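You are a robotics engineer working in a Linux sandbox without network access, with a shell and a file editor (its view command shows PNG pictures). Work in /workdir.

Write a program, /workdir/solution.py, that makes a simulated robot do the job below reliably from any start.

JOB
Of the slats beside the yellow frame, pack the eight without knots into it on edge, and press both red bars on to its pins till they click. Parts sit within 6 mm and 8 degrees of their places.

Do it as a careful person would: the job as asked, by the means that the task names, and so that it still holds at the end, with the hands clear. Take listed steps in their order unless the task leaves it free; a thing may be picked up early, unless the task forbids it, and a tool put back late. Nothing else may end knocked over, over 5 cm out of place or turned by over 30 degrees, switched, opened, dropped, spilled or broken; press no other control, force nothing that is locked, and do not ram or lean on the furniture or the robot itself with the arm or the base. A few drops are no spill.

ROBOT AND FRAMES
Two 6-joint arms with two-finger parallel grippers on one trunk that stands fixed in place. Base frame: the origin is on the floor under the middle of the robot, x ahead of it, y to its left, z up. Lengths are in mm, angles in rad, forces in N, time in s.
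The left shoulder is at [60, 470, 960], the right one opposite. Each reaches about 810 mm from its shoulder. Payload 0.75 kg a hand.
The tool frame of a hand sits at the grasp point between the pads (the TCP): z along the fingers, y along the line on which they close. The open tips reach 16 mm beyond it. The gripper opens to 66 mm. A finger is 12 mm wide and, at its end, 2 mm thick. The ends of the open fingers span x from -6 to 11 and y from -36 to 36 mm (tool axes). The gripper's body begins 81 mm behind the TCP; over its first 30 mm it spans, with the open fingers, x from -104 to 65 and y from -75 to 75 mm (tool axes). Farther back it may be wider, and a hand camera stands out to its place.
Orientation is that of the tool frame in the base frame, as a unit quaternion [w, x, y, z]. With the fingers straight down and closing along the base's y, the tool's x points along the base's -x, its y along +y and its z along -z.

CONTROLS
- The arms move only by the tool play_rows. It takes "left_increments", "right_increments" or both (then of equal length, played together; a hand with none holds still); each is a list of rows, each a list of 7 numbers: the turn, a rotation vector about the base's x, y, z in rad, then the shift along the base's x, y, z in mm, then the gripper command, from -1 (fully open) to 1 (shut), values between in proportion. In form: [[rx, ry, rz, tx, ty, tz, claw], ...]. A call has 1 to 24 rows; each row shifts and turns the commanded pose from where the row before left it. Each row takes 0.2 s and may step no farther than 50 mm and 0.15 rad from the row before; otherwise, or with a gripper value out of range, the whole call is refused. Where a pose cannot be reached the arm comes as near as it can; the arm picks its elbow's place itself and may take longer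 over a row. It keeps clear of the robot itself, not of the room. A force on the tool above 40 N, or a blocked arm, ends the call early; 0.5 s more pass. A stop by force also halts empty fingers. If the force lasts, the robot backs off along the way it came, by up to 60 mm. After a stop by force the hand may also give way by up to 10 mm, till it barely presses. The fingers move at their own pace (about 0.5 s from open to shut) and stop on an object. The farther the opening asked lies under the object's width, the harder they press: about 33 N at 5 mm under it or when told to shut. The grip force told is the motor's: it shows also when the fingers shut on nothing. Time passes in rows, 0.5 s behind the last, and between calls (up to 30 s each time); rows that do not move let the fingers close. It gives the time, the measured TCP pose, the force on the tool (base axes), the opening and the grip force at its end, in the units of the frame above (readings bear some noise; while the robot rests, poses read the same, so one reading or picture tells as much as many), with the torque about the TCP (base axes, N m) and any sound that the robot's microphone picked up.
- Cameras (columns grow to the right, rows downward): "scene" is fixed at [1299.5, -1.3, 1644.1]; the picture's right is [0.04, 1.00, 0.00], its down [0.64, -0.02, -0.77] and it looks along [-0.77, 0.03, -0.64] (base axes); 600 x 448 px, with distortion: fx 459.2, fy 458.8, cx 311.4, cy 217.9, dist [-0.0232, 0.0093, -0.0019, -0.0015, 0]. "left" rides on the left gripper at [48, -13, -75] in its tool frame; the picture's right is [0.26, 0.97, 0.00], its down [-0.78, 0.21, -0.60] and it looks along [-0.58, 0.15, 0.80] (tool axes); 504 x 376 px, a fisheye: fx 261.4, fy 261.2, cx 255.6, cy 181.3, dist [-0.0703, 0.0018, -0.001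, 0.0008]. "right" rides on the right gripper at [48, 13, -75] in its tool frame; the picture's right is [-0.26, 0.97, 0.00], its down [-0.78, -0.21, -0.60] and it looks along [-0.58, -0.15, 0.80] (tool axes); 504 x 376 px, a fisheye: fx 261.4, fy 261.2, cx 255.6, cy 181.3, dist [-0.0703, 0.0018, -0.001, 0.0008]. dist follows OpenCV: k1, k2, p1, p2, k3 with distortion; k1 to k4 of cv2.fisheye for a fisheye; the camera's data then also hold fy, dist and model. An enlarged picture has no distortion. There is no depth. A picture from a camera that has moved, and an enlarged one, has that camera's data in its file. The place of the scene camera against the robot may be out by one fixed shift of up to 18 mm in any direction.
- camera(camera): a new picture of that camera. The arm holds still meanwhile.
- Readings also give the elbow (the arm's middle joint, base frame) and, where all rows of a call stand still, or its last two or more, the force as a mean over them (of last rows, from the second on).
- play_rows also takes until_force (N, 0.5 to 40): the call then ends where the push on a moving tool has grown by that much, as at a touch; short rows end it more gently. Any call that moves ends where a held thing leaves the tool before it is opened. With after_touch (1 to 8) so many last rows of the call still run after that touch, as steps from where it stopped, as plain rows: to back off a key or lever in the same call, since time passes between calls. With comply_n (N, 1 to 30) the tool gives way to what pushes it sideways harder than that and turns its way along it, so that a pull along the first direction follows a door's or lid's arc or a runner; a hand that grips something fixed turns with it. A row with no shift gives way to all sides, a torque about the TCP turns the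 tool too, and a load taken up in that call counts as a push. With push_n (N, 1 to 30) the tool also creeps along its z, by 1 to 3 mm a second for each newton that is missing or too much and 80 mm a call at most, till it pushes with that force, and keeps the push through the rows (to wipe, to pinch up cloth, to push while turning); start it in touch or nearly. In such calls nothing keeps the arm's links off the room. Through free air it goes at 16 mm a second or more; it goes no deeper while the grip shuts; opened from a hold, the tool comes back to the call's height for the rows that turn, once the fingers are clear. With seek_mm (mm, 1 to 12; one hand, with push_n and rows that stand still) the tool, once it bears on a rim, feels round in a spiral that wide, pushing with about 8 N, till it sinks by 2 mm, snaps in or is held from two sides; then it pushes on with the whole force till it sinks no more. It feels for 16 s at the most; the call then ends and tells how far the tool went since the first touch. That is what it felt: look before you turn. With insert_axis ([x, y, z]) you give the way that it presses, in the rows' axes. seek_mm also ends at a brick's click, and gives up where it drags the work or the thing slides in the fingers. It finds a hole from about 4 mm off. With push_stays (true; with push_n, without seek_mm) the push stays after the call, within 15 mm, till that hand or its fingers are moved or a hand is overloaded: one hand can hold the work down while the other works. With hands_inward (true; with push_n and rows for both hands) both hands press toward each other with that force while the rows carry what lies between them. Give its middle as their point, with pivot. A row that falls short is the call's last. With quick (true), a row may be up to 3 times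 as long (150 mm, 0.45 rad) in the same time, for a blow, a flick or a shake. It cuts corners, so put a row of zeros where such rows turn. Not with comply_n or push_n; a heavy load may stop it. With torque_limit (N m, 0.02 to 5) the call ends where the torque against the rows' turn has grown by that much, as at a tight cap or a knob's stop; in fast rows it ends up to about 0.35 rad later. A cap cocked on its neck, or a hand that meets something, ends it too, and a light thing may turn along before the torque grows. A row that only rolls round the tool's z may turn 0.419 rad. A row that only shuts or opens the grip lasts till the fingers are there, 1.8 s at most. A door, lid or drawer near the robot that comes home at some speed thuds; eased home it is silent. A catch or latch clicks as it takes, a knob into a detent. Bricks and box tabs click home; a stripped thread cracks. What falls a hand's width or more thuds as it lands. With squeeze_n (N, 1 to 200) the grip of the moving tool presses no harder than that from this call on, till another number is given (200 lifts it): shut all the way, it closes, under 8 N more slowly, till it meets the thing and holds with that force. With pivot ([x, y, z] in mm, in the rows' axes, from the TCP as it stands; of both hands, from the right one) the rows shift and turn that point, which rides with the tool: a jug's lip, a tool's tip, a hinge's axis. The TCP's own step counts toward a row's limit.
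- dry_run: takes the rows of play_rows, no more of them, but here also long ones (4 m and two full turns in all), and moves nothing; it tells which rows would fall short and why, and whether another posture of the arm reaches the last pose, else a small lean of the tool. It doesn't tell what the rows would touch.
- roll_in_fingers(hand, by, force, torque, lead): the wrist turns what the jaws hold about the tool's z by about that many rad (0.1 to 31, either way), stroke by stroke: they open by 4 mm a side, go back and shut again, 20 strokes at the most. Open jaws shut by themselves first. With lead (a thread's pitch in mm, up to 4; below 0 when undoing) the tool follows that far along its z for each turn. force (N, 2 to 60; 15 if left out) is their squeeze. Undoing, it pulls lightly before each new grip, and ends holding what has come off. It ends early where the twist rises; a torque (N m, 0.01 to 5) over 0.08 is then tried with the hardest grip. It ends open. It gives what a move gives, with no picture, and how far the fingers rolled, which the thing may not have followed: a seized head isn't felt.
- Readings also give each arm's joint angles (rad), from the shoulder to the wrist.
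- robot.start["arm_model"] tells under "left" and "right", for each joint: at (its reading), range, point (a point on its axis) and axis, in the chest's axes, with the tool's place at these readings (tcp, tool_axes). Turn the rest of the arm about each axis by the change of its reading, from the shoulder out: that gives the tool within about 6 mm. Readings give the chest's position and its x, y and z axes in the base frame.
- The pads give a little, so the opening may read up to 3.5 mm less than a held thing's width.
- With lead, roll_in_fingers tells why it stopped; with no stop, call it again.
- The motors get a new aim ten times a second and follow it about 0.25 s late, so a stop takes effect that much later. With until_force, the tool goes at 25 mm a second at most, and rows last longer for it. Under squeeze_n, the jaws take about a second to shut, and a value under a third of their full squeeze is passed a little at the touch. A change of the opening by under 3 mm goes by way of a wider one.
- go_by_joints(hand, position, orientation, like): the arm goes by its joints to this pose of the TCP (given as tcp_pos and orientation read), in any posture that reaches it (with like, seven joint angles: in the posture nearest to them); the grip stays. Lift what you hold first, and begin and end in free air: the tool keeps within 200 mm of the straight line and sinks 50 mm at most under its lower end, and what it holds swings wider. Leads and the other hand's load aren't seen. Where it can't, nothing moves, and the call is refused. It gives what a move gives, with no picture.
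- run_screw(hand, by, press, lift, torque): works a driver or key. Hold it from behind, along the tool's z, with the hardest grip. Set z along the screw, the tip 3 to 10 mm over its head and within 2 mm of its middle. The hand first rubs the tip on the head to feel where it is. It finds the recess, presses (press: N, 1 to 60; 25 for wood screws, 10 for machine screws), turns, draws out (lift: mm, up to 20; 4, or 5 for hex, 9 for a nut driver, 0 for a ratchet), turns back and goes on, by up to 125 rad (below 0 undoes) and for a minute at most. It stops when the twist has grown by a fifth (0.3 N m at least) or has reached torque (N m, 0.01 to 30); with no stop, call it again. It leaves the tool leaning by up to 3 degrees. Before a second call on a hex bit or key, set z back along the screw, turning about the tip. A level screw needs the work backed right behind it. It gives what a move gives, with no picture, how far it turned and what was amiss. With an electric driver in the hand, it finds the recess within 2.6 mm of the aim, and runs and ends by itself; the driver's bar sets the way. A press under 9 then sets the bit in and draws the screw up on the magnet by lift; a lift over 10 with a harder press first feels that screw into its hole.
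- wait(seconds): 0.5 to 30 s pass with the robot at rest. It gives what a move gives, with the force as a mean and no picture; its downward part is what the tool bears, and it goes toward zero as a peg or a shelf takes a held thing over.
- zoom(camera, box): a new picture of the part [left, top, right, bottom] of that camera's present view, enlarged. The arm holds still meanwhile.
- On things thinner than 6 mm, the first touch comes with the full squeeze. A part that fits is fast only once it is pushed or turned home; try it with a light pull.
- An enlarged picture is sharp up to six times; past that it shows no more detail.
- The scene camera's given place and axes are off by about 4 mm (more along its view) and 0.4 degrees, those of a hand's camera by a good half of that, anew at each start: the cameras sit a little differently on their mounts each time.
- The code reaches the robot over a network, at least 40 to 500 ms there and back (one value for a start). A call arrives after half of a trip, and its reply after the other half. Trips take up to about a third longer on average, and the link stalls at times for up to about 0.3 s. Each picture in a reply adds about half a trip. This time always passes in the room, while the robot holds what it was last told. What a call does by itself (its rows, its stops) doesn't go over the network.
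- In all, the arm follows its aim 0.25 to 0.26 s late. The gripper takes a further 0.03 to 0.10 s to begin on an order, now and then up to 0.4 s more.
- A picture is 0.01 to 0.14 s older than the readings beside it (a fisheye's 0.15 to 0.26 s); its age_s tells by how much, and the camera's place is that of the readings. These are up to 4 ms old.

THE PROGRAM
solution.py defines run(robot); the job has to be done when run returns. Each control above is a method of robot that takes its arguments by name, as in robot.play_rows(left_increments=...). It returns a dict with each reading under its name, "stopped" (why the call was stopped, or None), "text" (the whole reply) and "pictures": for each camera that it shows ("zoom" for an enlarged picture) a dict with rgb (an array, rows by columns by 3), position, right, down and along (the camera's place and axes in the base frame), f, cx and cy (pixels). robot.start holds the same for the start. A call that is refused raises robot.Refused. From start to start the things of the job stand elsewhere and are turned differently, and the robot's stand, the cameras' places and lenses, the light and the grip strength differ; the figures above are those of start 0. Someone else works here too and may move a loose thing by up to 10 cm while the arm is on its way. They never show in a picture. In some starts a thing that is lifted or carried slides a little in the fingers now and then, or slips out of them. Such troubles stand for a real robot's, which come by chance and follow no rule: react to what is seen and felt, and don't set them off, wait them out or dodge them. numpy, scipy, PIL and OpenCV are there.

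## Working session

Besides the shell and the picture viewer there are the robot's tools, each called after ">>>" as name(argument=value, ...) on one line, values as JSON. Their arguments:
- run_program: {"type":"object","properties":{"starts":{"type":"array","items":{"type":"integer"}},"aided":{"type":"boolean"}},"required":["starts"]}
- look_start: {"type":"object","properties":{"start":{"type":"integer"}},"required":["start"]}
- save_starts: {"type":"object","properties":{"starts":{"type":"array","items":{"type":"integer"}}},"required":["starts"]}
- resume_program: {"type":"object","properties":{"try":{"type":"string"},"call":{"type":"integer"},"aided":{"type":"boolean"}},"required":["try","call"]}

Start 0 reads:
clock: 0.0
left_tcp_pos: [367.2, 198.7, 1019.9]
left_orientation: [-0.006, 0.002, 1.0, 0.006]
left_contact_force: [1.0, -0.4, -0.1]
left_moment: [0.04, 0.06, -0.03]
left_grip_width: 66.1
left_grasp_force: 0.1
left_joint angles: [0.724, 0.187, 0.0, 1.464, 0.0, 1.508, 0.721]
left_elbow: [147.3, 393.4, 1243.0]
right_tcp_pos: [311.9, -165.5, 1072.1]
right_orientation: [-0.005, -0.002, 1.0, -0.006]
right_contact_force: [0.6, -0.5, -0.2]
right_moment: [-0.01, 0.01, 0.01]
right_grip_width: 66.0
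right_grasp_force: 0.1
right_joint angles: [0.88, 0.134, 0.0, 1.361, 0.0, 1.662, 0.876]
right_elbow: [123.1, -395.4, 1249.4]
chest position: [0.1, 0.2, 959.8]
chest axes: [[1.0, -0.0002, 0.0], [0.0002, 1.0, 0.0], [0.0, 0.0, 1.0]]
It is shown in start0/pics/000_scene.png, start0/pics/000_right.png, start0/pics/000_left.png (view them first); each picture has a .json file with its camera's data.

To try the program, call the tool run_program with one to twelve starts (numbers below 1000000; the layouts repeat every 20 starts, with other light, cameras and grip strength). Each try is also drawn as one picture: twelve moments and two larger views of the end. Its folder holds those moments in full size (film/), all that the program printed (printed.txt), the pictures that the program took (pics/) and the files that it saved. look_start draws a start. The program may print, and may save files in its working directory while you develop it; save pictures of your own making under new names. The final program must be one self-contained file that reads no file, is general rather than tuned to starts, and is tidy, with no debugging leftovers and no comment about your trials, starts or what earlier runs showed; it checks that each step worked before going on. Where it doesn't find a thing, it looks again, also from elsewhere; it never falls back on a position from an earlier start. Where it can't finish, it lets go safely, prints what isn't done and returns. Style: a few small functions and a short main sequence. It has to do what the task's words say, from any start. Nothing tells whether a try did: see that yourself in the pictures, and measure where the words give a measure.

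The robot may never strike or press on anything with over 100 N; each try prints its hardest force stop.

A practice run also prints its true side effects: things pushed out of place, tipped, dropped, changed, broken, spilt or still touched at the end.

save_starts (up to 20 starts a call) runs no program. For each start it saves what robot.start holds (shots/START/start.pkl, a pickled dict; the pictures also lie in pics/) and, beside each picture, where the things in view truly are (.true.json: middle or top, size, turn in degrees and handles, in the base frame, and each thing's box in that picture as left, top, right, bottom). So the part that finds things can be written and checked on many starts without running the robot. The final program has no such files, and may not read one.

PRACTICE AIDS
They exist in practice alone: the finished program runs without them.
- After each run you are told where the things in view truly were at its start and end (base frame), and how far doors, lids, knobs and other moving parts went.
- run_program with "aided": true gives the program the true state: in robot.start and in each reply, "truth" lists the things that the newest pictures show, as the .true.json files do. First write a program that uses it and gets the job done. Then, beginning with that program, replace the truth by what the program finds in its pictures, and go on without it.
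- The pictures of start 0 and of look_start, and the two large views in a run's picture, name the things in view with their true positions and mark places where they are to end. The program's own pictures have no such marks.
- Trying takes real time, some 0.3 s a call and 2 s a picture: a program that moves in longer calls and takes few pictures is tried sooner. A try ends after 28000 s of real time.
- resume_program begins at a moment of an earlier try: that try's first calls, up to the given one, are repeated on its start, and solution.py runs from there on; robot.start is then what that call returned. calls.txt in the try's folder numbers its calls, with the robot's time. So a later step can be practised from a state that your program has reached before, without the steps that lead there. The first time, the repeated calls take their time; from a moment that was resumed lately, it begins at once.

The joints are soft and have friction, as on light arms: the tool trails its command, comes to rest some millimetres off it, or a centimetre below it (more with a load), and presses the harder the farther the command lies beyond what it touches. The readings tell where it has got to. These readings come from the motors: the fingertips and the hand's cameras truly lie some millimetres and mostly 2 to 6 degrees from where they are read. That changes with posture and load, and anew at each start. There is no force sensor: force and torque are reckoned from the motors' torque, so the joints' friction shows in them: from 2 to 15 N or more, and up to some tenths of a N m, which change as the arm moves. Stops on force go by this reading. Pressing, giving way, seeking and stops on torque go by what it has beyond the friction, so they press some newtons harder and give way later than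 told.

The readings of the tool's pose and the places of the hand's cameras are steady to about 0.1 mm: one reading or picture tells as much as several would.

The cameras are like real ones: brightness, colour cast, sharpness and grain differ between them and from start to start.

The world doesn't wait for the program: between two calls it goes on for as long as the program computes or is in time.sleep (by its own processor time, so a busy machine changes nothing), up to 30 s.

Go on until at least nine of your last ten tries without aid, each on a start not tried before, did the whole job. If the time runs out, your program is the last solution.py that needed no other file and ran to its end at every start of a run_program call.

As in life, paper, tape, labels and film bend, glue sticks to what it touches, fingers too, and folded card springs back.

```bash
cd /workdir; ls -laR . | head -50; for f in start0/pics/*.json; do echo $f; cat $f; echo; done; nproc; free -g; python3 -V
```

```text
.:
total 16
drwxr-xr-x  4 agent agent 4096 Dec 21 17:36 .
drwxr-xr-x 22 root  root  4096 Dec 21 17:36 ..
drwxr-xr-x  2 agent agent 4096 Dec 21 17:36 pics
drwxr-xr-x  3 agent agent 4096 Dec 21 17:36 start0

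./pics:
total 8
drwxr-xr-x 2 agent agent 4096 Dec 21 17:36 .
drwxr-xr-x 4 agent agent 4096 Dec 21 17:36 ..

./start0:
total 12
drwxr-xr-x 3 agent agent 4096 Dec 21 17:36 .
drwxr-xr-x 4 agent agent 4096 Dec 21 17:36 ..
drwxr-xr-x 2 agent agent 4096 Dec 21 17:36 pics

./start0/pics:
total 932
drwxr-xr-x 2 agent agent   4096 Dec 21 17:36 .
drwxr-xr-x 3 agent agent   4096 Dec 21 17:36 ..
-rw-r--r-- 1 agent agent    271 Jan  1  1970 000_left.json
-rw-r--r-- 1 agent agent 267964 Jan  1  1970 000_left.png
-rw-r--r-- 1 agent agent    274 Jan  1  1970 000_right.json
-rw-r--r-- 1 agent agent 280234 Jan  1  1970 000_right.png
-rw-r--r-- 1 agent agent    273 Jan  1  1970 000_scene.json
-rw-r--r-- 1 agent agent 379453 Jan  1  1970 000_scene.png
start0/pics/000_left.json
{"position": [320.8, 185.2, 1095.9], "right": [-0.253, 0.9674, 0.0144], "down": [0.7836, 0.1962, 0.5894], "along": [0.5675, 0.1603, -0.8076], "f": 261.4, "cx": 255.6, "cy": 181.3, "fy": 261.2, "dist": [-0.0703, 0.0018, -0.001, 0.0008], "model": "fisheye", "age_s": 0.199}
start0/pics/000_right.json
{"position": [265.3, -152.3, 1147.6], "right": [0.2525, 0.9674, -0.0138], "down": [0.7825, -0.1958, 0.591], "along": [0.5692, -0.1601, -0.8065], "f": 261.4, "cx": 255.6, "cy": 181.3, "fy": 261.2, "dist": [-0.0703, 0.0018, -0.001, 0.0008], "model": "fisheye", "age_s": 0.227}
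start0/pics/000_scene.json
{"position": [1299.5, -1.3, 1644.1], "right": [0.0358, 0.9994, 0.0], "down": [0.6371, -0.0228, -0.7705], "along": [-0.77, 0.0276, -0.6375], "f": 459.2, "cx": 311.4, "cy": 217.9, "fy": 458.8, "dist": [-0.0232, 0.0093, -0.0019, -0.0015, 0], "model": "radial", "age_s": 0.061}
2
               total        used        free      shared  buff/cache   available
Mem:               3           0           3           0           0           3
Swap:              0           0           0
Python 3.13.15
```

View /workdir/start0/pics/000_scene.png

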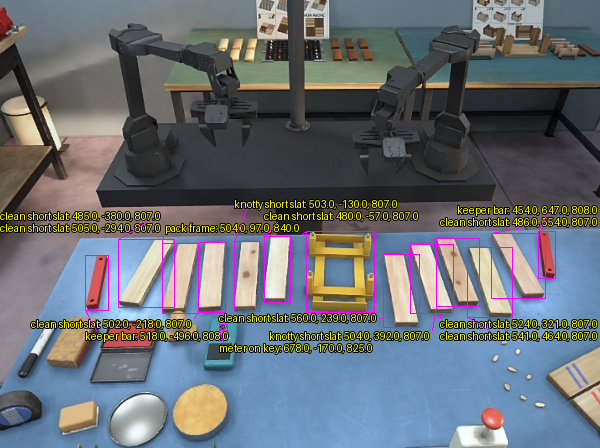

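View /workdir/start0/pics/000_right.png

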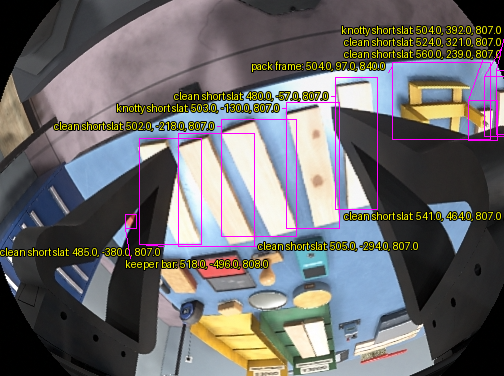

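View /workdir/start0/pics/000_left.png

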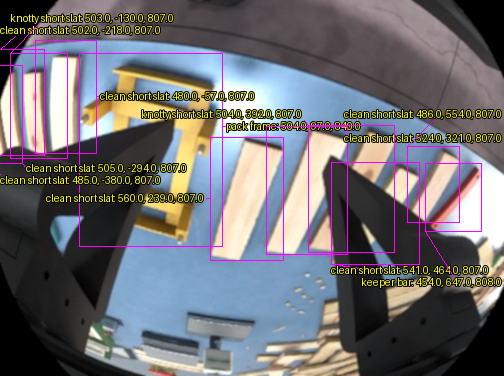

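>>> save_starts(starts=[0,1,2,3,4,5,6,7,8,9,10,11,12,13,14,15,16,17,18,19])

```text
shots/0: start.pkl, pics/000_scene.true.json, pics/000_right.true.json, pics/000_left.true.json
shots/1: start.pkl, pics/000_scene.true.json, pics/000_right.true.json, pics/000_left.true.json
shots/2: start.pkl, pics/000_scene.true.json, pics/000_right.true.json, pics/000_left.true.json
shots/3: start.pkl, pics/000_scene.true.json, pics/000_right.true.json, pics/000_left.true.json
shots/4: start.pkl, pics/000_scene.true.json, pics/000_right.true.json, pics/000_left.true.json
shots/5: start.pkl, pics/000_scene.true.json, pics/000_right.true.json, pics/000_left.true.json
shots/6: start.pkl, pics/000_scene.true.json, pics/000_right.true.json, pics/000_left.true.json
shots/7: start.pkl, pics/000_scene.true.json, pics/000_right.true.json, pics/000_left.true.json
shots/8: start.pkl, pics/000_scene.true.json, pics/000_right.true.json, pics/000_left.true.json
shots/9: start.pkl, pics/000_scene.true.json, pics/000_right.true.json, pics/000_left.true.json
shots/10: start.pkl, pics/000_scene.true.json, pics/000_right.true.json, pics/000_left.true.json
shots/11: start.pkl, pics/000_scene.true.json, pics/000_right.true.json, pics/000_left.true.json
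shots/12: start.pkl, pics/000_scene.true.json, pics/000_right.true.json, pics/000_left.true.json
shots/13: start.pkl, pics/000_scene.true.json, pics/000_right.true.json, pics/000_left.true.json
shots/14: start.pkl, pics/000_scene.true.json, pics/000_right.true.json, pics/000_left.true.json
shots/15: start.pkl, pics/000_scene.true.json, pics/000_right.true.json, pics/000_left.true.json
shots/16: start.pkl, pics/000_scene.true.json, pics/000_right.true.json, pics/000_left.true.json
shots/17: start.pkl, pics/000_scene.true.json, pics/000_right.true.json, pics/000_left.true.json
shots/18: start.pkl, pics/000_scene.true.json, pics/000_right.true.json, pics/000_left.true.json
shots/19: start.pkl, pics/000_scene.true.json, pics/000_right.true.json, pics/000_left.true.json
```

>>> look_start(start=1)

```text
clock: 0.0
left_tcp_pos: [263.1, 121.2, 1090.3]
left_orientation: [-0.003, 0.002, 1.0, 0.007]
left_contact_force: [-0.8, 1.0, -1.3]
left_moment: [0.01, 0.02, 0.02]
left_grip_width: 66.2
left_grasp_force: 0.0
left_joint angles: [1.044, 0.171, 0.0, 1.25, 0.0, 1.737, 1.04]
left_elbow: [116.0, 374.3, 1247.7]
right_tcp_pos: [319.5, -149.6, 1063.3]
right_orientation: [-0.004, -0.002, 1.0, -0.006]
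right_contact_force: [0.1, -0.4, 1.1]
right_moment: [0.03, 0.03, -0.01]
right_grip_width: 66.2
right_grasp_force: 0.1
right_joint angles: [0.89, 0.194, 0.0, 1.311, 0.0, 1.653, 0.887]
right_elbow: [135.3, -379.4, 1244.4]
chest position: [-0.1, 0.1, 960.2]
chest axes: [[1.0, 0.0, 0.0], [0.0, 1.0, 0.0], [0.0, 0.0, 1.0]]
pictures: runs/002_start1/pics/000_scene.png, runs/002_start1/pics/000_right.png, runs/002_start1/pics/000_left.png
```

```bash
cd /workdir; ls -R shots/0 runs; cat shots/0/pics/000_scene.true.json; echo; python3 -c "
import pickle
d=pickle.load(open('shots/0/start.pkl','rb'))
for k,v in d.items():
    if k=='pictures':
        for c,p in v.items(): print(c,{a:(b if a!='rgb' else b.shape) for a,b in p.items()})
    else: print(k,repr(v))
"
```

```text
runs:
002_start1

runs/002_start1:
pics

runs/002_start1/pics:
000_left.json
000_left.png
000_right.json
000_right.png
000_scene.json
000_scene.png

shots/0:
pics
start.pkl

shots/0/pics:
000_left.json
000_left.png
000_left.true.json
000_right.json
000_right.png
000_right.true.json
000_scene.json
000_scene.png
000_scene.true.json
{"time_s": 0.0, "things": [{"name": "pack frame", "centre": [504.0, 97.0, 840.0], "size": [156.0, 234.0, 80.0], "yaw": -95.0, "tilt": 0, "foot_top_z": [800.0, 880.0], "box": [306, 231, 374, 312]}, {"name": "clean short slat", "centre": [560.0, 239.0, 807.0], "size": [220.0, 50.0, 15.0], "yaw": -2.0, "tilt": 0, "foot_top_z": [800.0, 815.0], "box": [383, 254, 419, 327]}, {"name": "clean short slat", "centre": [524.0, 321.0, 807.0], "size": [220.0, 50.0, 15.0], "yaw": 1.0, "tilt": 0, "foot_top_z": [800.0, 815.0], "box": [410, 244, 453, 313]}, {"name": "clean short slat", "centre": [541.0, 464.0, 807.0], "size": [220.0, 50.0, 15.0], "yaw": -4.0, "tilt": 0, "foot_top_z": [800.0, 815.0], "box":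 [467, 247, 512, 317]}, {"name": "clean short slat", "centre": [486.0, 554.0, 807.0], "size": [220.0, 50.0, 15.0], "yaw": 1.0, "tilt": 0, "foot_top_z": [800.0, 815.0], "box": [491, 233, 545, 298]}, {"name": "clean short slat", "centre": [480.0, -57.0, 807.0], "size": [220.0, 50.0, 15.0], "yaw": -3.0, "tilt": 0, "foot_top_z": [800.0, 815.0], "box": [264, 236, 290, 302]}, {"name": "clean short slat", "centre": [502.0, -218.0, 807.0], "size": [220.0, 50.0, 15.0], "yaw": 4.0, "tilt": 0, "foot_top_z": [800.0, 815.0], "box": [198, 242, 225, 312]}, {"name": "clean short slat", "centre": [505.0, -294.0, 807.0], "size": [220.0, 50.0, 15.0], "yaw": 1.0, "tilt": 0, "foot_top_z": [800.0, 815.0], "box": [162, 243, 198, 313]}, {"name": "clean short slat", "centre": [485.0, -380.0, 807.0], "size": [220.0, 50.0, 15.0], "yaw": -10.0, "tilt": 0, "foot_top_z": [800.0, 815.0], "box": [118, 239, 174, 307]}, {"name": "keeper bar", "centre": [454.0, 647.0, 808.0], "size": [164.0, 24.0, 16.0], "yaw": -18.0, "tilt": 0, "foot_top_z": [800.0, 816.0], "box": [538, 231, 555, 278]}, {"name": "keeper bar", "centre": [518.0, -496.0, 808.0], "size": [164.0, 24.0, 16.0], "yaw": 10.0, "tilt": 0, "foot_top_z": [800.0, 816.0], "box": [85, 255, 108, 310]}, {"name": "knotty short slat", "centre": [504.0, 392.0, 807.0], "size": [220.0, 47.0, 15.0], "yaw": 0.0, "tilt": 0, "foot_top_z": [800.0, 815.0], "box": [436, 238, 479, 306]}, {"name": "knotty short slat", "centre": [503.0, -130.0, 807.0], "size": [220.0, 47.0, 15.0], "yaw": 1.0, "tilt": 0, "foot_top_z": [800.0, 815.0], "box": [234, 241, 259, 311]}, {"name": "meter on key", "centre": [678.0, -170.0, 825.0], "handles": [[678.0, -170.0, 827.0]], "moves": "slides", "axis": [0.0, 0.0, -1.0], "now": -0.0, "shut_open": [0.0, 2.0], "box": [219, 324, 227, 330]}]}
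stopped None
text 'clock: 0.0\nleft_tcp_pos: [367.2, 198.7, 1019.9]\nleft_orientation: [-0.006, 0.002, 1.0, 0.006]\nleft_contact_force: [1.0, -0.4, -0.1]\nleft_moment: [0.04, 0.06, -0.03]\nleft_grip_width: 66.1\nleft_grasp_force: 0.1\nleft_joint angles: [0.724, 0.187, 0.0, 1.464, 0.0, 1.508, 0.721]\nleft_elbow: [147.3, 393.4, 1243.0]\nright_tcp_pos: [311.9, -165.5, 1072.1]\nright_orientation: [-0.005, -0.002, 1.0, -0.006]\nright_contact_force: [0.6, -0.5, -0.2]\nright_moment: [-0.01, 0.01, 0.01]\nright_grip_width: 66.0\nright_grasp_force: 0.1\nright_joint angles: [0.88, 0.134, 0.0, 1.361, 0.0, 1.662, 0.876]\nright_elbow: [123.1, -395.4, 1249.4]\nchest position: [0.1, 0.2, 959.8]\nchest axes: [[1.0, -0.0002, 0.0], [0.0002, 1.0, 0.0], [0.0, 0.0, 1.0]]'
clock 0.0
left_tcp_pos [367.2, 198.7, 1019.9]
left_orientation [-0.006, 0.002, 1.0, 0.006]
left_contact_force [1.0, -0.4, -0.1]
left_moment [0.04, 0.06, -0.03]
left_grip_width 66.1
left_grasp_force 0.1
left_joint angles [0.724, 0.187, 0.0, 1.464, 0.0, 1.508, 0.721]
left_elbow [147.3, 393.4, 1243.0]
right_tcp_pos [311.9, -165.5, 1072.1]
right_orientation [-0.005, -0.002, 1.0, -0.006]
right_contact_force [0.6, -0.5, -0.2]
right_moment [-0.01, 0.01, 0.01]
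right_grip_width 66.0
right_grasp_force 0.1
right_joint angles [0.88, 0.134, 0.0, 1.361, 0.0, 1.662, 0.876]
right_elbow [123.1, -395.4, 1249.4]
chest position [0.1, 0.2, 959.8]
chest axes [[1.0, -0.0002, 0.0], [0.0002, 1.0, 0.0], [0.0, 0.0, 1.0]]
scene {'position': array([ 1.2995e+03, -1.3000e+00,  1.6441e+03]), 'right': array([0.0358, 0.9994, 0.    ]), 'down': array([ 0.6371, -0.0228, -0.7705]), 'along': array([-0.77  ,  0.0276, -0.6375]), 'f': 459.2, 'cx': 311.4, 'cy': 217.9, 'fy': 458.8, 'dist': array([-0.0232,  0.0093, -0.0019, -0.0015,  0.    ]), 'model': 'radial', 'age_s': 0.061, 'rgb': (448, 600, 3)}
right {'position': array([ 265.3, -152.3, 1147.6]), 'right': array([ 0.2525,  0.9674, -0.0138]), 'down': array([ 0.7825, -0.1958,  0.591 ]), 'along': array([ 0.5692, -0.1601, -0.8065]), 'f': 261.4, 'cx': 255.6, 'cy': 181.3, 'fy': 261.2, 'dist': array([-0.0703,  0.0018, -0.001 ,  0.0008]), 'model': 'fisheye', 'age_s': 0.227, 'rgb': (376, 504, 3)}
left {'position': array([ 320.8,  185.2, 1095.9]), 'right': array([-0.253 ,  0.9674,  0.0144]), 'down': array([0.7836, 0.1962, 0.5894]), 'along': array([ 0.5675,  0.1603, -0.8076]), 'f': 261.4, 'cx': 255.6, 'cy': 181.3, 'fy': 261.2, 'dist': array([-0.0703,  0.0018, -0.001 ,  0.0008]), 'model': 'fisheye', 'age_s': 0.199, 'rgb': (376, 504, 3)}
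arm_model {'left': {'at': [0.72414, 0.18692, 0.0, 1.46416, -0.0007, 1.50779, 0.72047], 'range': [[-3.05433, 3.05433], [-1.81514, 1.22173], [0.0, 0.0], [0.03491, 3.10669], [-3.05433, 3.05433], [-1.8326, 2.19911], [-3.05433, 3.05433]], 'point': [[60.0, 470.0, -48.0], [60.0, 470.0, 0.0], [60.0, 470.0, 0.0], [145.6, 394.3, 283.7], [294.9, 262.2, 267.7], [369.6, 196.2, 259.6], [368.3, 197.4, 154.9]], 'axis': [[0.0, 0.0, -1.0], [0.6625, 0.749, 0.0], [0.0, 0.0, 0.0], [0.6625, 0.749, 0.0], [-0.7466, 0.6604, 0.0803], [0.6626, 0.749, 0.0007], [0.0125, -0.012, 0.9999]], 'slides': [False, False, False, False, False, False, False], 'tcp': [367.2, 198.6, 59.9], 'tool_axes': [[-0.9999, 0.0029, 0.0118], [0.0031, 0.9999, 0.0119], [-0.0117, 0.012, -0.9999]]}, 'right': {'at': [0.87965, 0.13439, 0.0, 1.36101, 0.00052, 1.66173, 0.87546], 'range': [[-3.05433, 3.05433], [-1.81514, 1.22173], [0.0, 0.0], [0.03491, 3.10669], [-3.05433, 3.05433], [-1.8326, 2.19911], [-3.05433, 3.05433]], 'point': [[60.0, -470.0, -48.1], [60.0, -470.0, 0.0], [60.0, -470.0, 0.0], [123.2, -393.6, 289.3], [250.4, -239.9, 304.4], [313.9, -163.1, 311.9], [312.8, -164.3, 207.2]], 'axis': [[0.0, 0.0, 1.0], [-0.7705, 0.6374, 0.0], [0.0, 0.0, 0.0], [-0.7705, 0.6374, 0.0], [0.6356, 0.7683, 0.0753], [-0.7706, 0.6374, 0.0006], [-0.0104, -0.0117, -0.9999]], 'slides': [False, False, False, False, False, False, False], 'tcp': [311.9, -165.4, 112.2], 'tool_axes': [[-0.9999, -0.0034, 0.0097], [-0.0036, 0.9999, -0.0117], [-0.0096, -0.0117, -0.9999]]}}
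```

View /workdir/runs/002_start1/pics/000_scene.png

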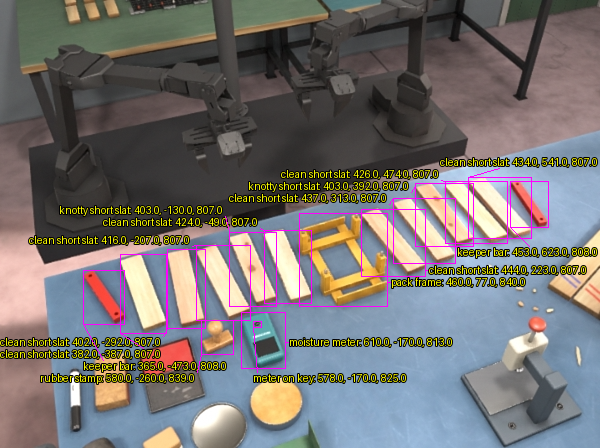

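```bash
cd /workdir; python3 -c "
import json,pickle
for s in range(20):
    t=json.load(open(f'shots/{s}/pics/000_scene.true.json'))['things']
    d=pickle.load(open(f'shots/{s}/start.pkl','rb'))
    p=d['pictures']['scene']
    print('START',s,p['position'],p['along'],p['f'],p['rgb'].shape,d['left_tcp_pos'],d['right_tcp_pos'],d['chest position'])
    for x in sorted(t,key=lambda x:x['centre'][1]):
        print('   ',x['name'][:14],[int(v) for v in x['centre']],x.get('size'),x.get('yaw'),end=';')
    print()
" | cut -c1-1400
python3 -c "
from PIL import Image
for g in range(2):
    W=Image.new('RGB',(1800,448*3))
    for i in range(9):
        W.paste(Image.open(f'/workdir/shots/{g*9+i+2}/pics/000_scene.png'),(600*(i%3),448*(i//3)))
    W.save(f'/workdir/pics/m{g}.png')
"
```

```text
START 0 [ 1.2995e+03 -1.3000e+00  1.6441e+03] [-0.77    0.0276 -0.6375] 459.2 (448, 600, 3) [367.2, 198.7, 1019.9] [311.9, -165.5, 1072.1] [0.1, 0.2, 959.8]
    keeper bar [518, -496, 808] [164.0, 24.0, 16.0] 10.0;    clean short sl [485, -380, 807] [220.0, 50.0, 15.0] -10.0;    clean short sl [505, -294, 807] [220.0, 50.0, 15.0] 1.0;    clean short sl [502, -218, 807] [220.0, 50.0, 15.0] 4.0;    meter on key [678, -170, 825] None None;    knotty short s [503, -130, 807] [220.0, 47.0, 15.0] 1.0;    clean short sl [480, -57, 807] [220.0, 50.0, 15.0] -3.0;    pack frame [504, 97, 840] [156.0, 234.0, 80.0] -95.0;    clean short sl [560, 239, 807] [220.0, 50.0, 15.0] -2.0;    clean short sl [524, 321, 807] [220.0, 50.0, 15.0] 1.0;    knotty short s [504, 392, 807] [220.0, 47.0, 15.0] 0.0;    clean short sl [541, 464, 807] [220.0, 50.0, 15.0] -4.0;    clean short sl [486, 554, 807] [220.0, 50.0, 15.0] 1.0;    keeper bar [454, 647, 808] [164.0, 24.0, 16.0] -18.0;
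START 1 [1327.8 -328.8 1898.2] [-0.6663  0.2608 -0.6986] 598.2 (448, 600, 3) [263.1, 121.2, 1090.3] [319.5, -149.6, 1063.3] [-0.1, 0.1, 960.2]
    keeper bar [365, -473, 808] [164.0, 24.0, 16.0] -163.0;    clean short sl [382, -387, 807] [220.0, 50.0, 15.0] 5.0;    clean short sl [402, -292, 807] [220.0, 50.0, 15.0] -3.0;    rubber stamp [580, -260, 839] [62.0, 32.0, 78.0] -82.0;    clean short sl [416, -207, 807] [220.0, 50.0, 15.0] 6.0;    meter on key [578, -170, 825] None None;    moisture meter [610, -170, 813] [62.0, 124.0, 27.0] -90.0;    knotty short s [403, -130, 807] [220.0, 47.0, 15.0] 1.0;    clean short sl [424, -49, 807] [220.0, 50.0, 15.0] -2.0;    pack frame [460, 77, 840] [156.0, 234.0, 80.0] -89.0;    clean short sl [444, 223, 807] [220.0, 50.0, 15.0] 6.0;    clean short sl [437, 313, 807] [220.0, 50.0, 15.0] 2.0;    knotty short s [403, 392, 807] [220.0, 47.0, 15.0] 0.0;    clean short sl [426, 474, 807] [220.0, 50.0, 15.0] 1.0;    clean short sl [434, 541, 807] [220.0, 50.0, 15.0] 0.0;    keeper bar [453, 623, 808] [164.0, 24.0, 16.0] 171.0;
START 2 [ 719.  -634.9 1710.7] [-0.3591  0.4663 -0.8085] 423.4 (448, 600, 3) [316.8, 155.3, 1020.1] [269.7, -103.9, 1062.6] [0.0, -0.1, 960.0]
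    keeper bar [416, -518, 808] [164.0, 24.0, 16.0] -4.0;    clean short sl [384, -403, 807] [220.0, 50.0, 15.0] 2.0;    clean short sl [393, -294, 807] [220.0, 50.0, 15.0] 1.0;    rubber stamp [580, -260, 839] [62.0, 32.0, 78.0] -82.0;    clean short sl [407, -207, 807] [220.0, 50.0, 15.0] -5.0;    meter on key [578, -170, 825] None None;    moisture meter [610, -170, 813] [62.0, 124.0, 27.0] -90.0;    knotty short s [403, -130, 807] [220.0, 47.0, 15.0] 1.0;    clean short sl [432, -37, 807] [220.0, 50.0, 15.0] -2.0;    pack frame [446, 91, 840] [156.0, 234.0, 80.0] -91.0;    clean short sl [488, 228, 807] [220.0, 50.0, 15.0] 1.0;    clean short sl [391, 311, 807] [220.0, 50.0, 15.0] 2.0;    knotty short s [404, 392, 807] [220.0, 47.0, 15.0] 0.0;    clean short sl [388, 470, 807] [220.0, 50.0, 15.0] -1.0;    clean short sl [418, 560, 807] [220.0, 50.0, 15.0] 8.0;    keeper bar [391, 636, 808] [164.0, 24.0, 16.0] -179.0;
START 3 [1417.3 -116.1 1546.2] [-0.8442  0.0804 -0.53  ] 429.7 (448, 600, 3) [352.8, 683.3, 1010.7] [318.2, -152.9, 1020.2] [-0.1, -0.1, 960.0]
    keeper bar [489, -562, 808] [164.0, 24.0, 16.0] -64.0;    clean short sl [504, -434, 807] [220.0, 50.0, 15.0] 1.0;    clean short sl [485, -353, 807] [220.0, 50.0, 15.0] 0.0;    rubber stamp [680, -310, 839] [62.0, 32.0, 78.0] -82.0;    clean short sl [520, -268, 807] [220.0, 50.0, 15.0] -1.0;    meter on key [678, -220, 825] None None;    knotty short s [503, -180, 807] [220.0, 47.0, 15.0] 1.0;    clean short sl [536, -104, 807] [220.0, 50.0, 15.0] -4.0;    pack frame [514, 32, 840] [156.0, 234.0, 80.0] -92.0;    clean short sl [547, 175, 807] [220.0, 50.0, 15.0] -8.0;    clean short sl [538, 262, 807] [220.0, 50.0, 15.0] -2.0;    knotty short s [503, 342, 807] [220.0, 47.0, 15.0] 0.0;    clean short sl [506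, 412, 807] [220.0, 50.0, 15.0] -1.0;    clean short sl [514, 505, 807] [220.0, 50.0, 15.0] 5.0;    keeper bar [570, 573, 808] [164.0, 24.0, 16.0] -2.0;
START 4 [1059.8 -154.4 1746.7] [-0.671   0.1507 -0.726 ] 458.1 (448, 600, 3) [270.0, 102.9, 1057.6] [260.4, -125.5, 1083.9] [-0.1, 0.0, 959.9]
    keeper bar [334, -490, 808] [164.0, 24.0, 16.0] 84.0;    clean short sl [345, -366, 807] [220.0, 50.0, 15.0] 0.0;    clean short sl [333, -296, 807] [220.0, 50.0, 15.0] 1.0;    rubber stamp [530, -260, 839] [62.0, 32.0, 78.0] -82.0;    clean short sl [354, -223, 807] [220.0, 50.0, 15.0] -2.0;    meter on key [528, -170, 825] None None;    moisture meter [560, -170, 813] [62.0, 124.0, 27.0] -90.0;    knotty short s [353, -130, 807] [220.0, 47.0, 15.0] 1.0;    clean short sl [387, -51, 807] [220.0, 50.0, 15.0] -3.0;    pack frame [359, 75, 840] [156.0, 234.0, 80.0] -91.0;    clean short sl [396, 208, 807] [220.0, 50.0, 15.0] 3.0;    clean short sl [361, 294, 807] [220.0, 50.0, 15.0] 4.0;    knotty short s [354, 392, 807] [220.0, 47.0, 15.0] 0.0;    clean short sl [328, 487, 807] [220.0, 50.0, 15.0] -2.0;    clean short sl [355, 556, 807] [220.0, 50.0, 15.0] 0.0;    keeper bar [388, 658, 808] [164.0, 24.0, 16.0] -28.0;
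START 5 [1012.6  796.2 1581.1] [-0.5215 -0.561  -0.6429] 499.6 (448, 600, 3) [334.7, 110.7, 1042.0] [327.0, -132.6, 1020.6] [-0.0, -0.2, 959.9]
    keeper bar [550, -509, 808] [164.0, 24.0, 16.0] -123.0;    clean short sl [502, -376, 807] [220.0, 50.0, 15.0] 0.0;    clean short sl [518, -297, 807] [220.0, 50.0, 15.0] -2.0;    rubber stamp [680, -260, 839] [62.0, 32.0, 78.0] -82.0;    clean short sl [512, -224, 807] [220.0, 50.0, 15.0] -1.0;    meter on key [678, -170, 825] None None;    moisture meter [710, -170, 813] [62.0, 124.0, 27.0] -90.0;    knotty short s [503, -130, 807] [220.0, 47.0, 15.0] 1.0;    clean short sl [505, -48, 807] [220.0, 50.0, 15.0] 0.0;    pack frame [529, 79, 840] [156.0, 234.0, 80.0] -87.0;    clean short sl [513, 228, 807] [220.0, 50.0, 15.0] -1.0;    clean short sl [509, 310, 807] [220.0, 50.0, 15.0] 4.0;    knotty short s [503, 392, 807] [220.0, 47.0, 15.0] 0.0;    clean short sl [490, 463, 807] [220.0, 50.0, 15.0] 2.0;    clean short sl [484, 553, 807] [220.0, 50.0, 15.0] 5.0;    keeper bar [470, 647, 808] [164.0, 24.0, 16.0] -19.0;
START 6 [ 797.1  837.8 1698. ] [-0.3815 -0.5415 -0.7491] 427.1 (448, 600, 3) [324.6, 717.8, 1014.3] [332.3, -118.0, 1024.6] [-0.1, -0.0, 960.0]
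    keeper bar [470, -475, 808] [164.0, 24.0, 16.0] 24.0;    clean short sl [519, -378, 807] [220.0, 50.0, 15.0] -5.0;    clean short sl [507, -282, 807] [220.0, 50.0, 15.0] -2.0;    rubber stamp [680, -260, 839] [62.0, 32.0, 78.0] -82.0;    clean short sl [485, -206, 807] [220.0, 50.0, 15.0] 3.0;    moisture meter [710, -170, 813] [62.0, 124.0, 27.0] -90.0;    knotty short s [503, -130, 807] [220.0, 47.0, 15.0] 1.0;    clean short sl [530, -58, 807] [220.0, 50.0, 15.0] -2.0;    pack frame [545, 90, 840] [156.0, 234.0, 80.0] -100.0;    clean short sl [505, 228, 807] [220.0, 50.0, 15.0] 0.0;    clean short sl [479, 321, 807] [220.0, 50.0, 15.0] -1.0;    knotty short s [503, 392, 807] [220.0, 47.0, 15.0] 0.0;    clean short sl [524, 471, 807] [220.0, 50.0, 15.0] 8.0;    clean short sl [526, 558, 807] [220.0, 50.0, 15.0] 0.0;    keeper bar [489, 645, 808] [164.0, 24.0, 16.0] 0.0;
START 7 [ 783.   758.  1755.4] [-0.3146 -0.5225 -0.7925] 409.6 (448, 600, 3) [268.5, 108.6, 1063.3] [318.4, -152.1, 1053.2] [0.0, 0.0, 960.0]
    keeper bar [497, -496, 808] [164.0, 24.0, 16.0] -26.0;    clean short sl [494, -366, 807] [220.0, 50.0, 15.0] 1.0;    clean short sl [505, -294, 807] [220.0, 50.0, 15.0] 1.0;    rubber stamp [680, -260, 839] [62.0, 32.0, 78.0] -82.0;    clean short sl [491, -226, 807] [220.0, 50.0, 15.0] 0.0;    knotty short s [503, -130, 807] [220.0, 47.0, 15.0] 1.0;    clean short sl [592, -42, 807] [220.0, 50.0, 15.0] -6.0;    pack frame [525, 101, 840] [156.0, 234.0, 80.0] -90.0;    clean short sl [538, 228, 807] [220.0, 50.0, 15.0] -1.0;    clean short sl [483, 305, 807] [220.0, 50.0, 15.0] 2.0;    clean short sl [519, 486, 807] [220.0, 50.0, 15.0] 0.0;    clean short sl [488, 557, 807] [220.0, 50.0, 15.0] -2.0;    keeper bar [470, 654, 808] [164.0, 24.0, 16.0] -14.0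;
START 8 [ 873.8 -634.6 1590.8] [-0.4976  0.5064 -0.7042] 501.2 (448, 600, 3) [323.9, 142.3, 1020.1] [323.7, -139.2, 1020.0] [-0.1, 0.0, 960.0]
    keeper bar [369, -504, 808] [164.0, 24.0, 16.0] -1.0;    clean short sl [386, -373, 807] [220.0, 50.0, 15.0] 1.0;    clean short sl [421, -286, 807] [220.0, 50.0, 15.0] -1.0;    rubber stamp [580, -260, 839] [62.0, 32.0, 78.0] -82.0;    clean short sl [381, -199, 807] [220.0, 50.0, 15.0] 180.0;    meter on key [578, -170, 825] None None;    moisture meter [610, -170, 813] [62.0, 124.0, 27.0] -90.0;    knotty short s [403, -130, 807] [220.0, 47.0, 15.0] 1.0;    clean short sl [377, -61, 807] [220.0, 50.0, 15.0] 1.0;    pack frame [387, 82, 840] [156.0, 234.0, 80.0] -92.0;    clean short sl [421, 219, 807] [220.0, 50.0, 15.0] 178.0;    clean short sl [509, 321, 807] [220.0, 50.0, 15.0] 1.0;    knotty short s [404, 392, 807] [220.0, 47.0, 15.0] 0.0;    clean short sl [377, 486, 807] [220.0, 50.0, 15.0] 2.0;    clean short sl [403, 566, 807] [220.0, 50.0, 15.0] -4.0;    keeper bar [361, 662, 808] [164.0, 24.0, 16.0] 180.0;
START 9 [1151.2  141.4 1749.9] [-0.6733 -0.0778 -0.7352] 451.3 (448, 600, 3) [325.2, 138.0, 1020.4] [333.8, -112.2, 1019.6] [-0.1, -0.0, 960.1]
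    keeper bar [433, -495, 808] [164.0, 24.0, 16.0] 42.0;    clean short sl [433, -368, 807] [220.0, 50.0, 15.0] -3.0;    clean short sl [467, -290, 807] [220.0, 50.0, 15.0] 0.0;    rubber stamp [630, -260, 839] [62.0, 32.0, 78.0] -82.0;    clean short sl [443, -209, 807] [220.0, 50.0, 15.0] -4.0;    meter on key [628, -170, 825] None None;    moisture meter [660, -170, 813] [62.0, 124.0, 27.0] -90.0;    knotty short s [453, -130, 807] [220.0, 47.0, 15.0] 1.0;    clean short sl [472, -56, 807] [220.0, 50.0, 15.0] -3.0;    pack frame [462, 82, 840] [156.0, 234.0, 80.0] -93.0;    clean short sl [480, 213, 807] [220.0, 50.0, 15.0] 1.0;    clean short sl [457, 305, 807] [220.0, 50.0, 15.0] 171.0;    knotty short s [453, 392, 807] [220.0, 47.0, 15.0] 0.0;    clean short sl [465, 477, 807] [220.0, 50.0, 15.0] 6.0;    clean short sl [468, 557, 807] [220.0, 50.0, 15.0] 2.0;    keeper bar [422, 641, 808] [164.0, 24.0, 16.0] 161.0;
START 10 [1383.8  -20.1 1577.1] [-0.8019  0.0791 -0.5922] 448.8 (448, 600, 3) [330.9, 121.7, 1019.8] [331.4, -121.1, 1019.8] [-0.2, 0.0, 960.1]
    keeper bar [510, -468, 808] [164.0, 24.0, 16.0] -165.0;    clean short sl [556, -385, 807] [220.0, 50.0, 15.0] -1.0;    clean short sl [555, -294, 807] [220.0, 50.0, 15.0] 1.0;    clean short sl [559, -216, 807] [220.0, 50.0, 15.0] 5.0;    meter on key [728, -170, 825] None None;    knotty short s [553, -130, 807] [220.0, 47.0, 15.0] 1.0;    clean short sl [546, -54, 807] [220.0, 50.0, 15.0] -4.0;    pack frame [610, 93, 840] [156.0, 234.0, 80.0] -94.0;    clean short sl [582, 238, 807] [220.0, 50.0, 15.0] -2.0;    clean short sl [540, 317, 807] [220.0, 50.0, 15.0] 1.0;    knotty short s [553, 392, 807] [220.0, 47.0, 15.0] 0.0;    clean short sl [534, 458, 807] [220.0, 50.0, 15.0] 0.0;    clean short sl [559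, 540, 807] [220.0, 50.0, 15.0] -3.0;    keeper bar [595, 659, 808] [164.0, 24.0, 16.0] -20.0;
START 11 [1040.2  709.3 1532.9] [-0.5365 -0.5684 -0.6238] 502.1 (448, 600, 3) [278.6, 73.9, 1080.4] [292.2, -199.0, 1112.8] [-0.1, 0.0, 960.1]
    keeper bar [510, -601, 808] [164.0, 24.0, 16.0] 66.0;    clean short sl [536, -471, 807] [220.0, 50.0, 15.0] 0.0;    clean short sl [547, -395, 807] [220.0, 50.0, 15.0] -3.0;    clean short sl [547, -317, 807] [220.0, 50.0, 15.0] 4.0;    knotty short s [553, -230, 807] [220.0, 47.0, 15.0] 1.0;    clean short sl [596, -150, 807] [220.0, 50.0, 15.0] 3.0;    pack frame [558, -13, 840] [156.0, 234.0, 80.0] -90.0;    clean short sl [590, 135, 807] [220.0, 50.0, 15.0] -1.0;    clean short sl [627, 218, 807] [220.0, 50.0, 15.0] 2.0;    knotty short s [553, 292, 807] [220.0, 47.0, 15.0] 0.0;    clean short sl [576, 358, 807] [220.0, 50.0, 15.0] 1.0;    clean short sl [536, 449, 807] [220.0, 50.0, 15.0] -1.0;    keeper bar [506, 541, 808] [164.0, 24.0, 16.0] -7.0;
START 12 [1275.4 -696.7 1894.4] [-0.6129  0.4002 -0.6813] 598.2 (448, 600, 3) [342.6, 83.6, 1024.4] [325.9, -261.9, 1103.0] [0.0, -0.1, 960.0]
    keeper bar [336, -609, 808] [164.0, 24.0, 16.0] -58.0;    clean short sl [390, -490, 807] [220.0, 50.0, 15.0] -1.0;    clean short sl [397, -393, 807] [220.0, 50.0, 15.0] 7.0;    rubber stamp [580, -360, 839] [62.0, 32.0, 78.0] -82.0;    clean short sl [405, -304, 807] [220.0, 50.0, 15.0] -3.0;    meter on key [578, -270, 825] None None;    moisture meter [610, -270, 813] [62.0, 124.0, 27.0] -90.0;    knotty short s [403, -230, 807] [220.0, 47.0, 15.0] 1.0;    clean short sl [381, -156, 807] [220.0, 50.0, 15.0] -1.0;    pack frame [458, -12, 840] [156.0, 234.0, 80.0] 91.0;    clean short sl [426, 122, 807] [220.0, 50.0, 15.0] 6.0;    clean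 short sl [453, 213, 807] [220.0, 50.0, 15.0] -3.0;    knotty short s [403, 292, 807] [220.0, 47.0, 15.0] 0.0;    clean short sl [388, 383, 807] [220.0, 50.0, 15.0] 2.0;    clean short sl [410, 462, 807] [220.0, 50.0, 15.0] -5.0;    keeper bar [459, 555, 808] [164.0, 24.0, 16.0] -18.0;
START 13 [ 854.9 -834.2 1519.7] [-0.4238  0.6369 -0.644 ] 417.4 (448, 600, 3) [366.8, 664.5, 1053.4] [434.2, -289.0, 1020.5] [-0.1, 0.1, 959.8]
    keeper bar [499, -558, 808] [164.0, 24.0, 16.0] 164.0;    clean short sl [516, -480, 807] [220.0, 50.0, 15.0] -2.0;    ink pad [720, -470, 808] [110.0, 144.0, 16.0] -90.0;    clean short sl [507, -389, 807] [220.0, 50.0, 15.0] -4.0;    rubber stamp [680, -360, 839] [62.0, 32.0, 78.0] -82.0;    clean short sl [520, -314, 807] [220.0, 50.0, 15.0] -1.0;    meter on key [678, -270, 825] None None;    moisture meter [710, -270, 813] [62.0, 124.0, 27.0] -90.0;    knotty short s [503, -230, 807] [220.0, 47.0, 15.0] 1.0;    clean short sl [496, -144, 807] [220.0, 50.0, 15.0] -8.0;    pack frame [543, 0, 840] [156.0, 234.0, 80.0] -89.0;    clean short sl [486, 124, 807] [220.0, 50.0, 15.0] -1.0;    clean short sl [521, 211, 807] [220.0, 50.0, 15.0] 5.0;    clean short sl [497, 375, 807] [220.0, 50.0, 15.0] -3.0;    clean short sl [490, 461, 807] [220.0, 50.0, 15.0] 1.0;    keeper bar [461, 572, 808] [164.0, 24.0, 16.0] 21.0;
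START 14 [ 817.3 -586.3 1807.1] [-0.313   0.4153 -0.8541] 422.7 (448, 600, 3) [330.1, 713.4, 1074.9] [324.8, -137.6, 1020.3] [-0.0, -0.0, 960.2]
    keeper bar [501, -518, 808] [164.0, 24.0, 16.0] 147.0;    clean short sl [514, -377, 807] [220.0, 50.0, 15.0] 0.0;    clean short sl [504, -301, 807] [220.0, 50.0, 15.0] -3.0;    rubber stamp [680, -260, 839] [62.0, 32.0, 78.0] -82.0;    clean short sl [509, -214, 807] [220.0, 50.0, 15.0] -6.0;    meter on key [678, -170, 825] None None;    moisture meter [710, -170, 813] [62.0, 124.0, 27.0] -90.0;    knotty short s [503, -130, 807] [220.0, 47.0, 15.0] 1.0;    clean short sl [490, -55, 807] [220.0, 50.0, 15.0] -3.0;    pack frame [553, 90, 840] [156.0, 234.0, 80.0] -92.0;    clean short sl [590, 228, 807] [220.0, 50.0, 15.0] -8.0;    clean short sl [516, 320, 807] [220.0, 50.0, 15.0] -2.0;    clean short sl [518, 478, 807] [220.0, 50.0, 15.0] 0.0;    clean short sl [524, 549, 807] [220.0, 50.0, 15.0] -2.0;    keeper bar [458, 650, 808] [164.0, 24.0, 16.0] -13.0;
START 15 [ 896.4  474.8 1830.5] [-0.4332 -0.3381 -0.8355] 451.6 (448, 600, 3) [328.8, 128.6, 1020.1] [406.5, -281.2, 1020.5] [0.0, 0.0, 959.9]
    keeper bar [434, -546, 808] [164.0, 24.0, 16.0] 28.0;    clean short sl [454, -433, 807] [220.0, 50.0, 15.0] -6.0;    clean short sl [427, -346, 807] [220.0, 50.0, 15.0] -1.0;    rubber stamp [630, -310, 839] [62.0, 32.0, 78.0] -82.0;    clean short sl [430, -266, 807] [220.0, 50.0, 15.0] -5.0;    meter on key [628, -220, 825] None None;    moisture meter [660, -220, 813] [62.0, 124.0, 27.0] -90.0;    knotty short s [453, -180, 807] [220.0, 47.0, 15.0] 1.0;    clean short sl [474, -106, 807] [220.0, 50.0, 15.0] 4.0;    pack frame [447, 38, 840] [156.0, 234.0, 80.0] -88.0;    clean short sl [490, 179, 807] [220.0, 50.0, 15.0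] -6.0;    clean short sl [512, 265, 807] [220.0, 50.0, 15.0] 4.0;    knotty short s [453, 342, 807] [220.0, 47.0, 15.0] 0.0;    clean short sl [487, 429, 807] [220.0, 50.0, 15.0] -4.0;    clean short sl [471, 515, 807] [220.0, 50.0, 15.0] 3.0;    keeper bar [451, 611, 808] [164.0, 24.0, 16.0] 8.0;
START 16 [1126.  -659.1 1600.7] [-0.5873  0.4383 -0.6805] 527.4 (448, 600, 3) [283.7, 53.3, 1085.3] [307.9, -283.2, 1131.0] [-0.2, -0.1, 959.9]
    keeper bar [500, -627, 808] [164.0, 24.0, 16.0] 50.0;    clean short sl [502, -507, 807] [220.0, 50.0, 15.0] -4.0;    clean short sl [486, -431, 807] [220.0, 50.0, 15.0] 1.0;    clean short sl [479, -356, 807] [220.0, 50.0, 15.0] 0.0;    knotty short s [503, -280, 807] [220.0, 47.0, 15.0] 1.0;    clean short sl [486, -211, 807] [220.0, 50.0, 15.0] -1.0;    pack frame [546, -60, 840] [156.0, 234.0, 80.0] -96.0;    clean short sl [584, 78, 807] [220.0, 50.0, 15.0] -2.0;    clean short sl [535, 173, 807] [220.0, 50.0, 15.0] -2.0;    knotty short s [503, 242, 807] [220.0, 47.0, 15.0] 0.0;    clean short sl [488, 336, 807] [220.0, 50.0, 15.0] 0.0;    clean short sl [518, 418, 807] [220.0, 50.0, 15.0] 1.0;    keeper bar [501, 490, 808] [164.0, 24.0, 16.0] 2.0;
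START 17 [1050.8 -517.4 1657.7] [-0.5975  0.3718 -0.7105] 547.8 (448, 600, 3) [330.5, 121.9, 1024.5] [345.3, -235.1, 1072.4] [0.3, -0.1, 959.9]
    keeper bar [375, -549, 808] [164.0, 24.0, 16.0] -139.0;    clean short sl [387, -421, 807] [220.0, 50.0, 15.0] -8.0;    clean short sl [377, -334, 807] [220.0, 50.0, 15.0] 0.0;    rubber stamp [580, -310, 839] [62.0, 32.0, 78.0] -82.0;    clean short sl [385, -256, 807] [220.0, 50.0, 15.0] 3.0;    meter on key [578, -220, 825] None None;    moisture meter [610, -220, 813] [62.0, 124.0, 27.0] -90.0;    knotty short s [403, -180, 807] [220.0, 47.0, 15.0] 1.0;    clean short sl [385, -104, 807] [220.0, 50.0, 15.0] 4.0;    pack frame [514, 26, 840] [156.0, 234.0, 80.0] 88.0;    clean short sl [447, 184, 807] [220.0, 50.0, 15.0] 0.0;    clean short sl [414, 273, 807] [220.0, 50.0, 15.0] 1.0;    knotty short s [403, 342, 807] [220.0, 47.0, 15.0] 0.0;    clean short sl [394, 410, 807] [220.0, 50.0, 15.0] 0.0;    clean short sl [404, 495, 807] [220.0, 50.0, 15.0] -1.0;    keeper bar [362, 584, 808] [164.0, 24.0, 16.0] -14.0;
START 18 [1239.6 -443.1 1526.6] [-0.7317  0.3843 -0.5629] 453.4 (448, 600, 3) [333.2, 709.5, 1062.0] [263.8, -117.8, 1071.7] [0.0, -0.2, 960.1]
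    keeper bar [404, -534, 808] [164.0, 24.0, 16.0] 25.0;    clean short sl [437, -419, 807] [220.0, 50.0, 15.0] 5.0;    clean short sl [433, -305, 807] [220.0, 50.0, 15.0] 3.0;    clean short sl [443, -202, 807] [220.0, 50.0, 15.0] -3.0;    meter on key [628, -170, 825] None None;    knotty short s [453, -130, 807] [220.0, 47.0, 15.0] 1.0;    clean short sl [510, -41, 807] [220.0, 50.0, 15.0] -10.0;    pack frame [448, 99, 840] [156.0, 234.0, 80.0] -89.0;    clean short sl [503, 237, 807] [220.0, 50.0, 15.0] 1.0;    clean short sl [551, 316, 807] [220.0, 50.0, 15.0] 176.0;    knotty short s [454, 392, 807] [220.0, 47.0, 15.0] 0.0;    clean short sl [431, 474, 807] [220.0, 50.0, 15.0] 2.0;    clean short sl [447, 548, 807] [220.0, 50.0, 15.0] -1.0;    keeper bar [517, 681, 808] [164.0, 24.0, 16.0] -171.0;
START 19 [1320.1 -521.1 1945.5] [-0.5654  0.3547 -0.7447] 598.2 (448, 600, 3) [324.4, 139.6, 1020.1] [312.4, -164.3, 1048.1] [-0.0, 0.2, 959.9]
    keeper bar [524, -469, 808] [164.0, 24.0, 16.0] -30.0;    clean short sl [502, -376, 807] [220.0, 50.0, 15.0] 0.0;    clean short sl [500, -297, 807] [220.0, 50.0, 15.0] 3.0;    rubber stamp [680, -260, 839] [62.0, 32.0, 78.0] -82.0;    clean short sl [486, -222, 807] [220.0, 50.0, 15.0] -1.0;    meter on key [678, -170, 825] None None;    knotty short s [503, -130, 807] [220.0, 47.0, 15.0] 1.0;    clean short sl [490, -47, 807] [220.0, 50.0, 15.0] 1.0;    pack frame [517, 90, 840] [156.0, 234.0, 80.0] -91.0;    clean short sl [490, 220, 807] [220.0, 50.0, 15.0] -5.0;    clean short sl [586, 315, 807] [220.0, 50.0, 15.0] -3.0;    knotty short s [504, 392, 807] [220.0, 47.0, 15.0] 0.0;    clean short sl [484, 474, 807] [220.0, 50.0, 15.0] -5.0;    clean short sl [477, 571, 807] [220.0, 50.0, 15.0] 1.0;    keeper bar [526, 644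, 808] [164.0, 24.0, 16.0] -169.0;
```

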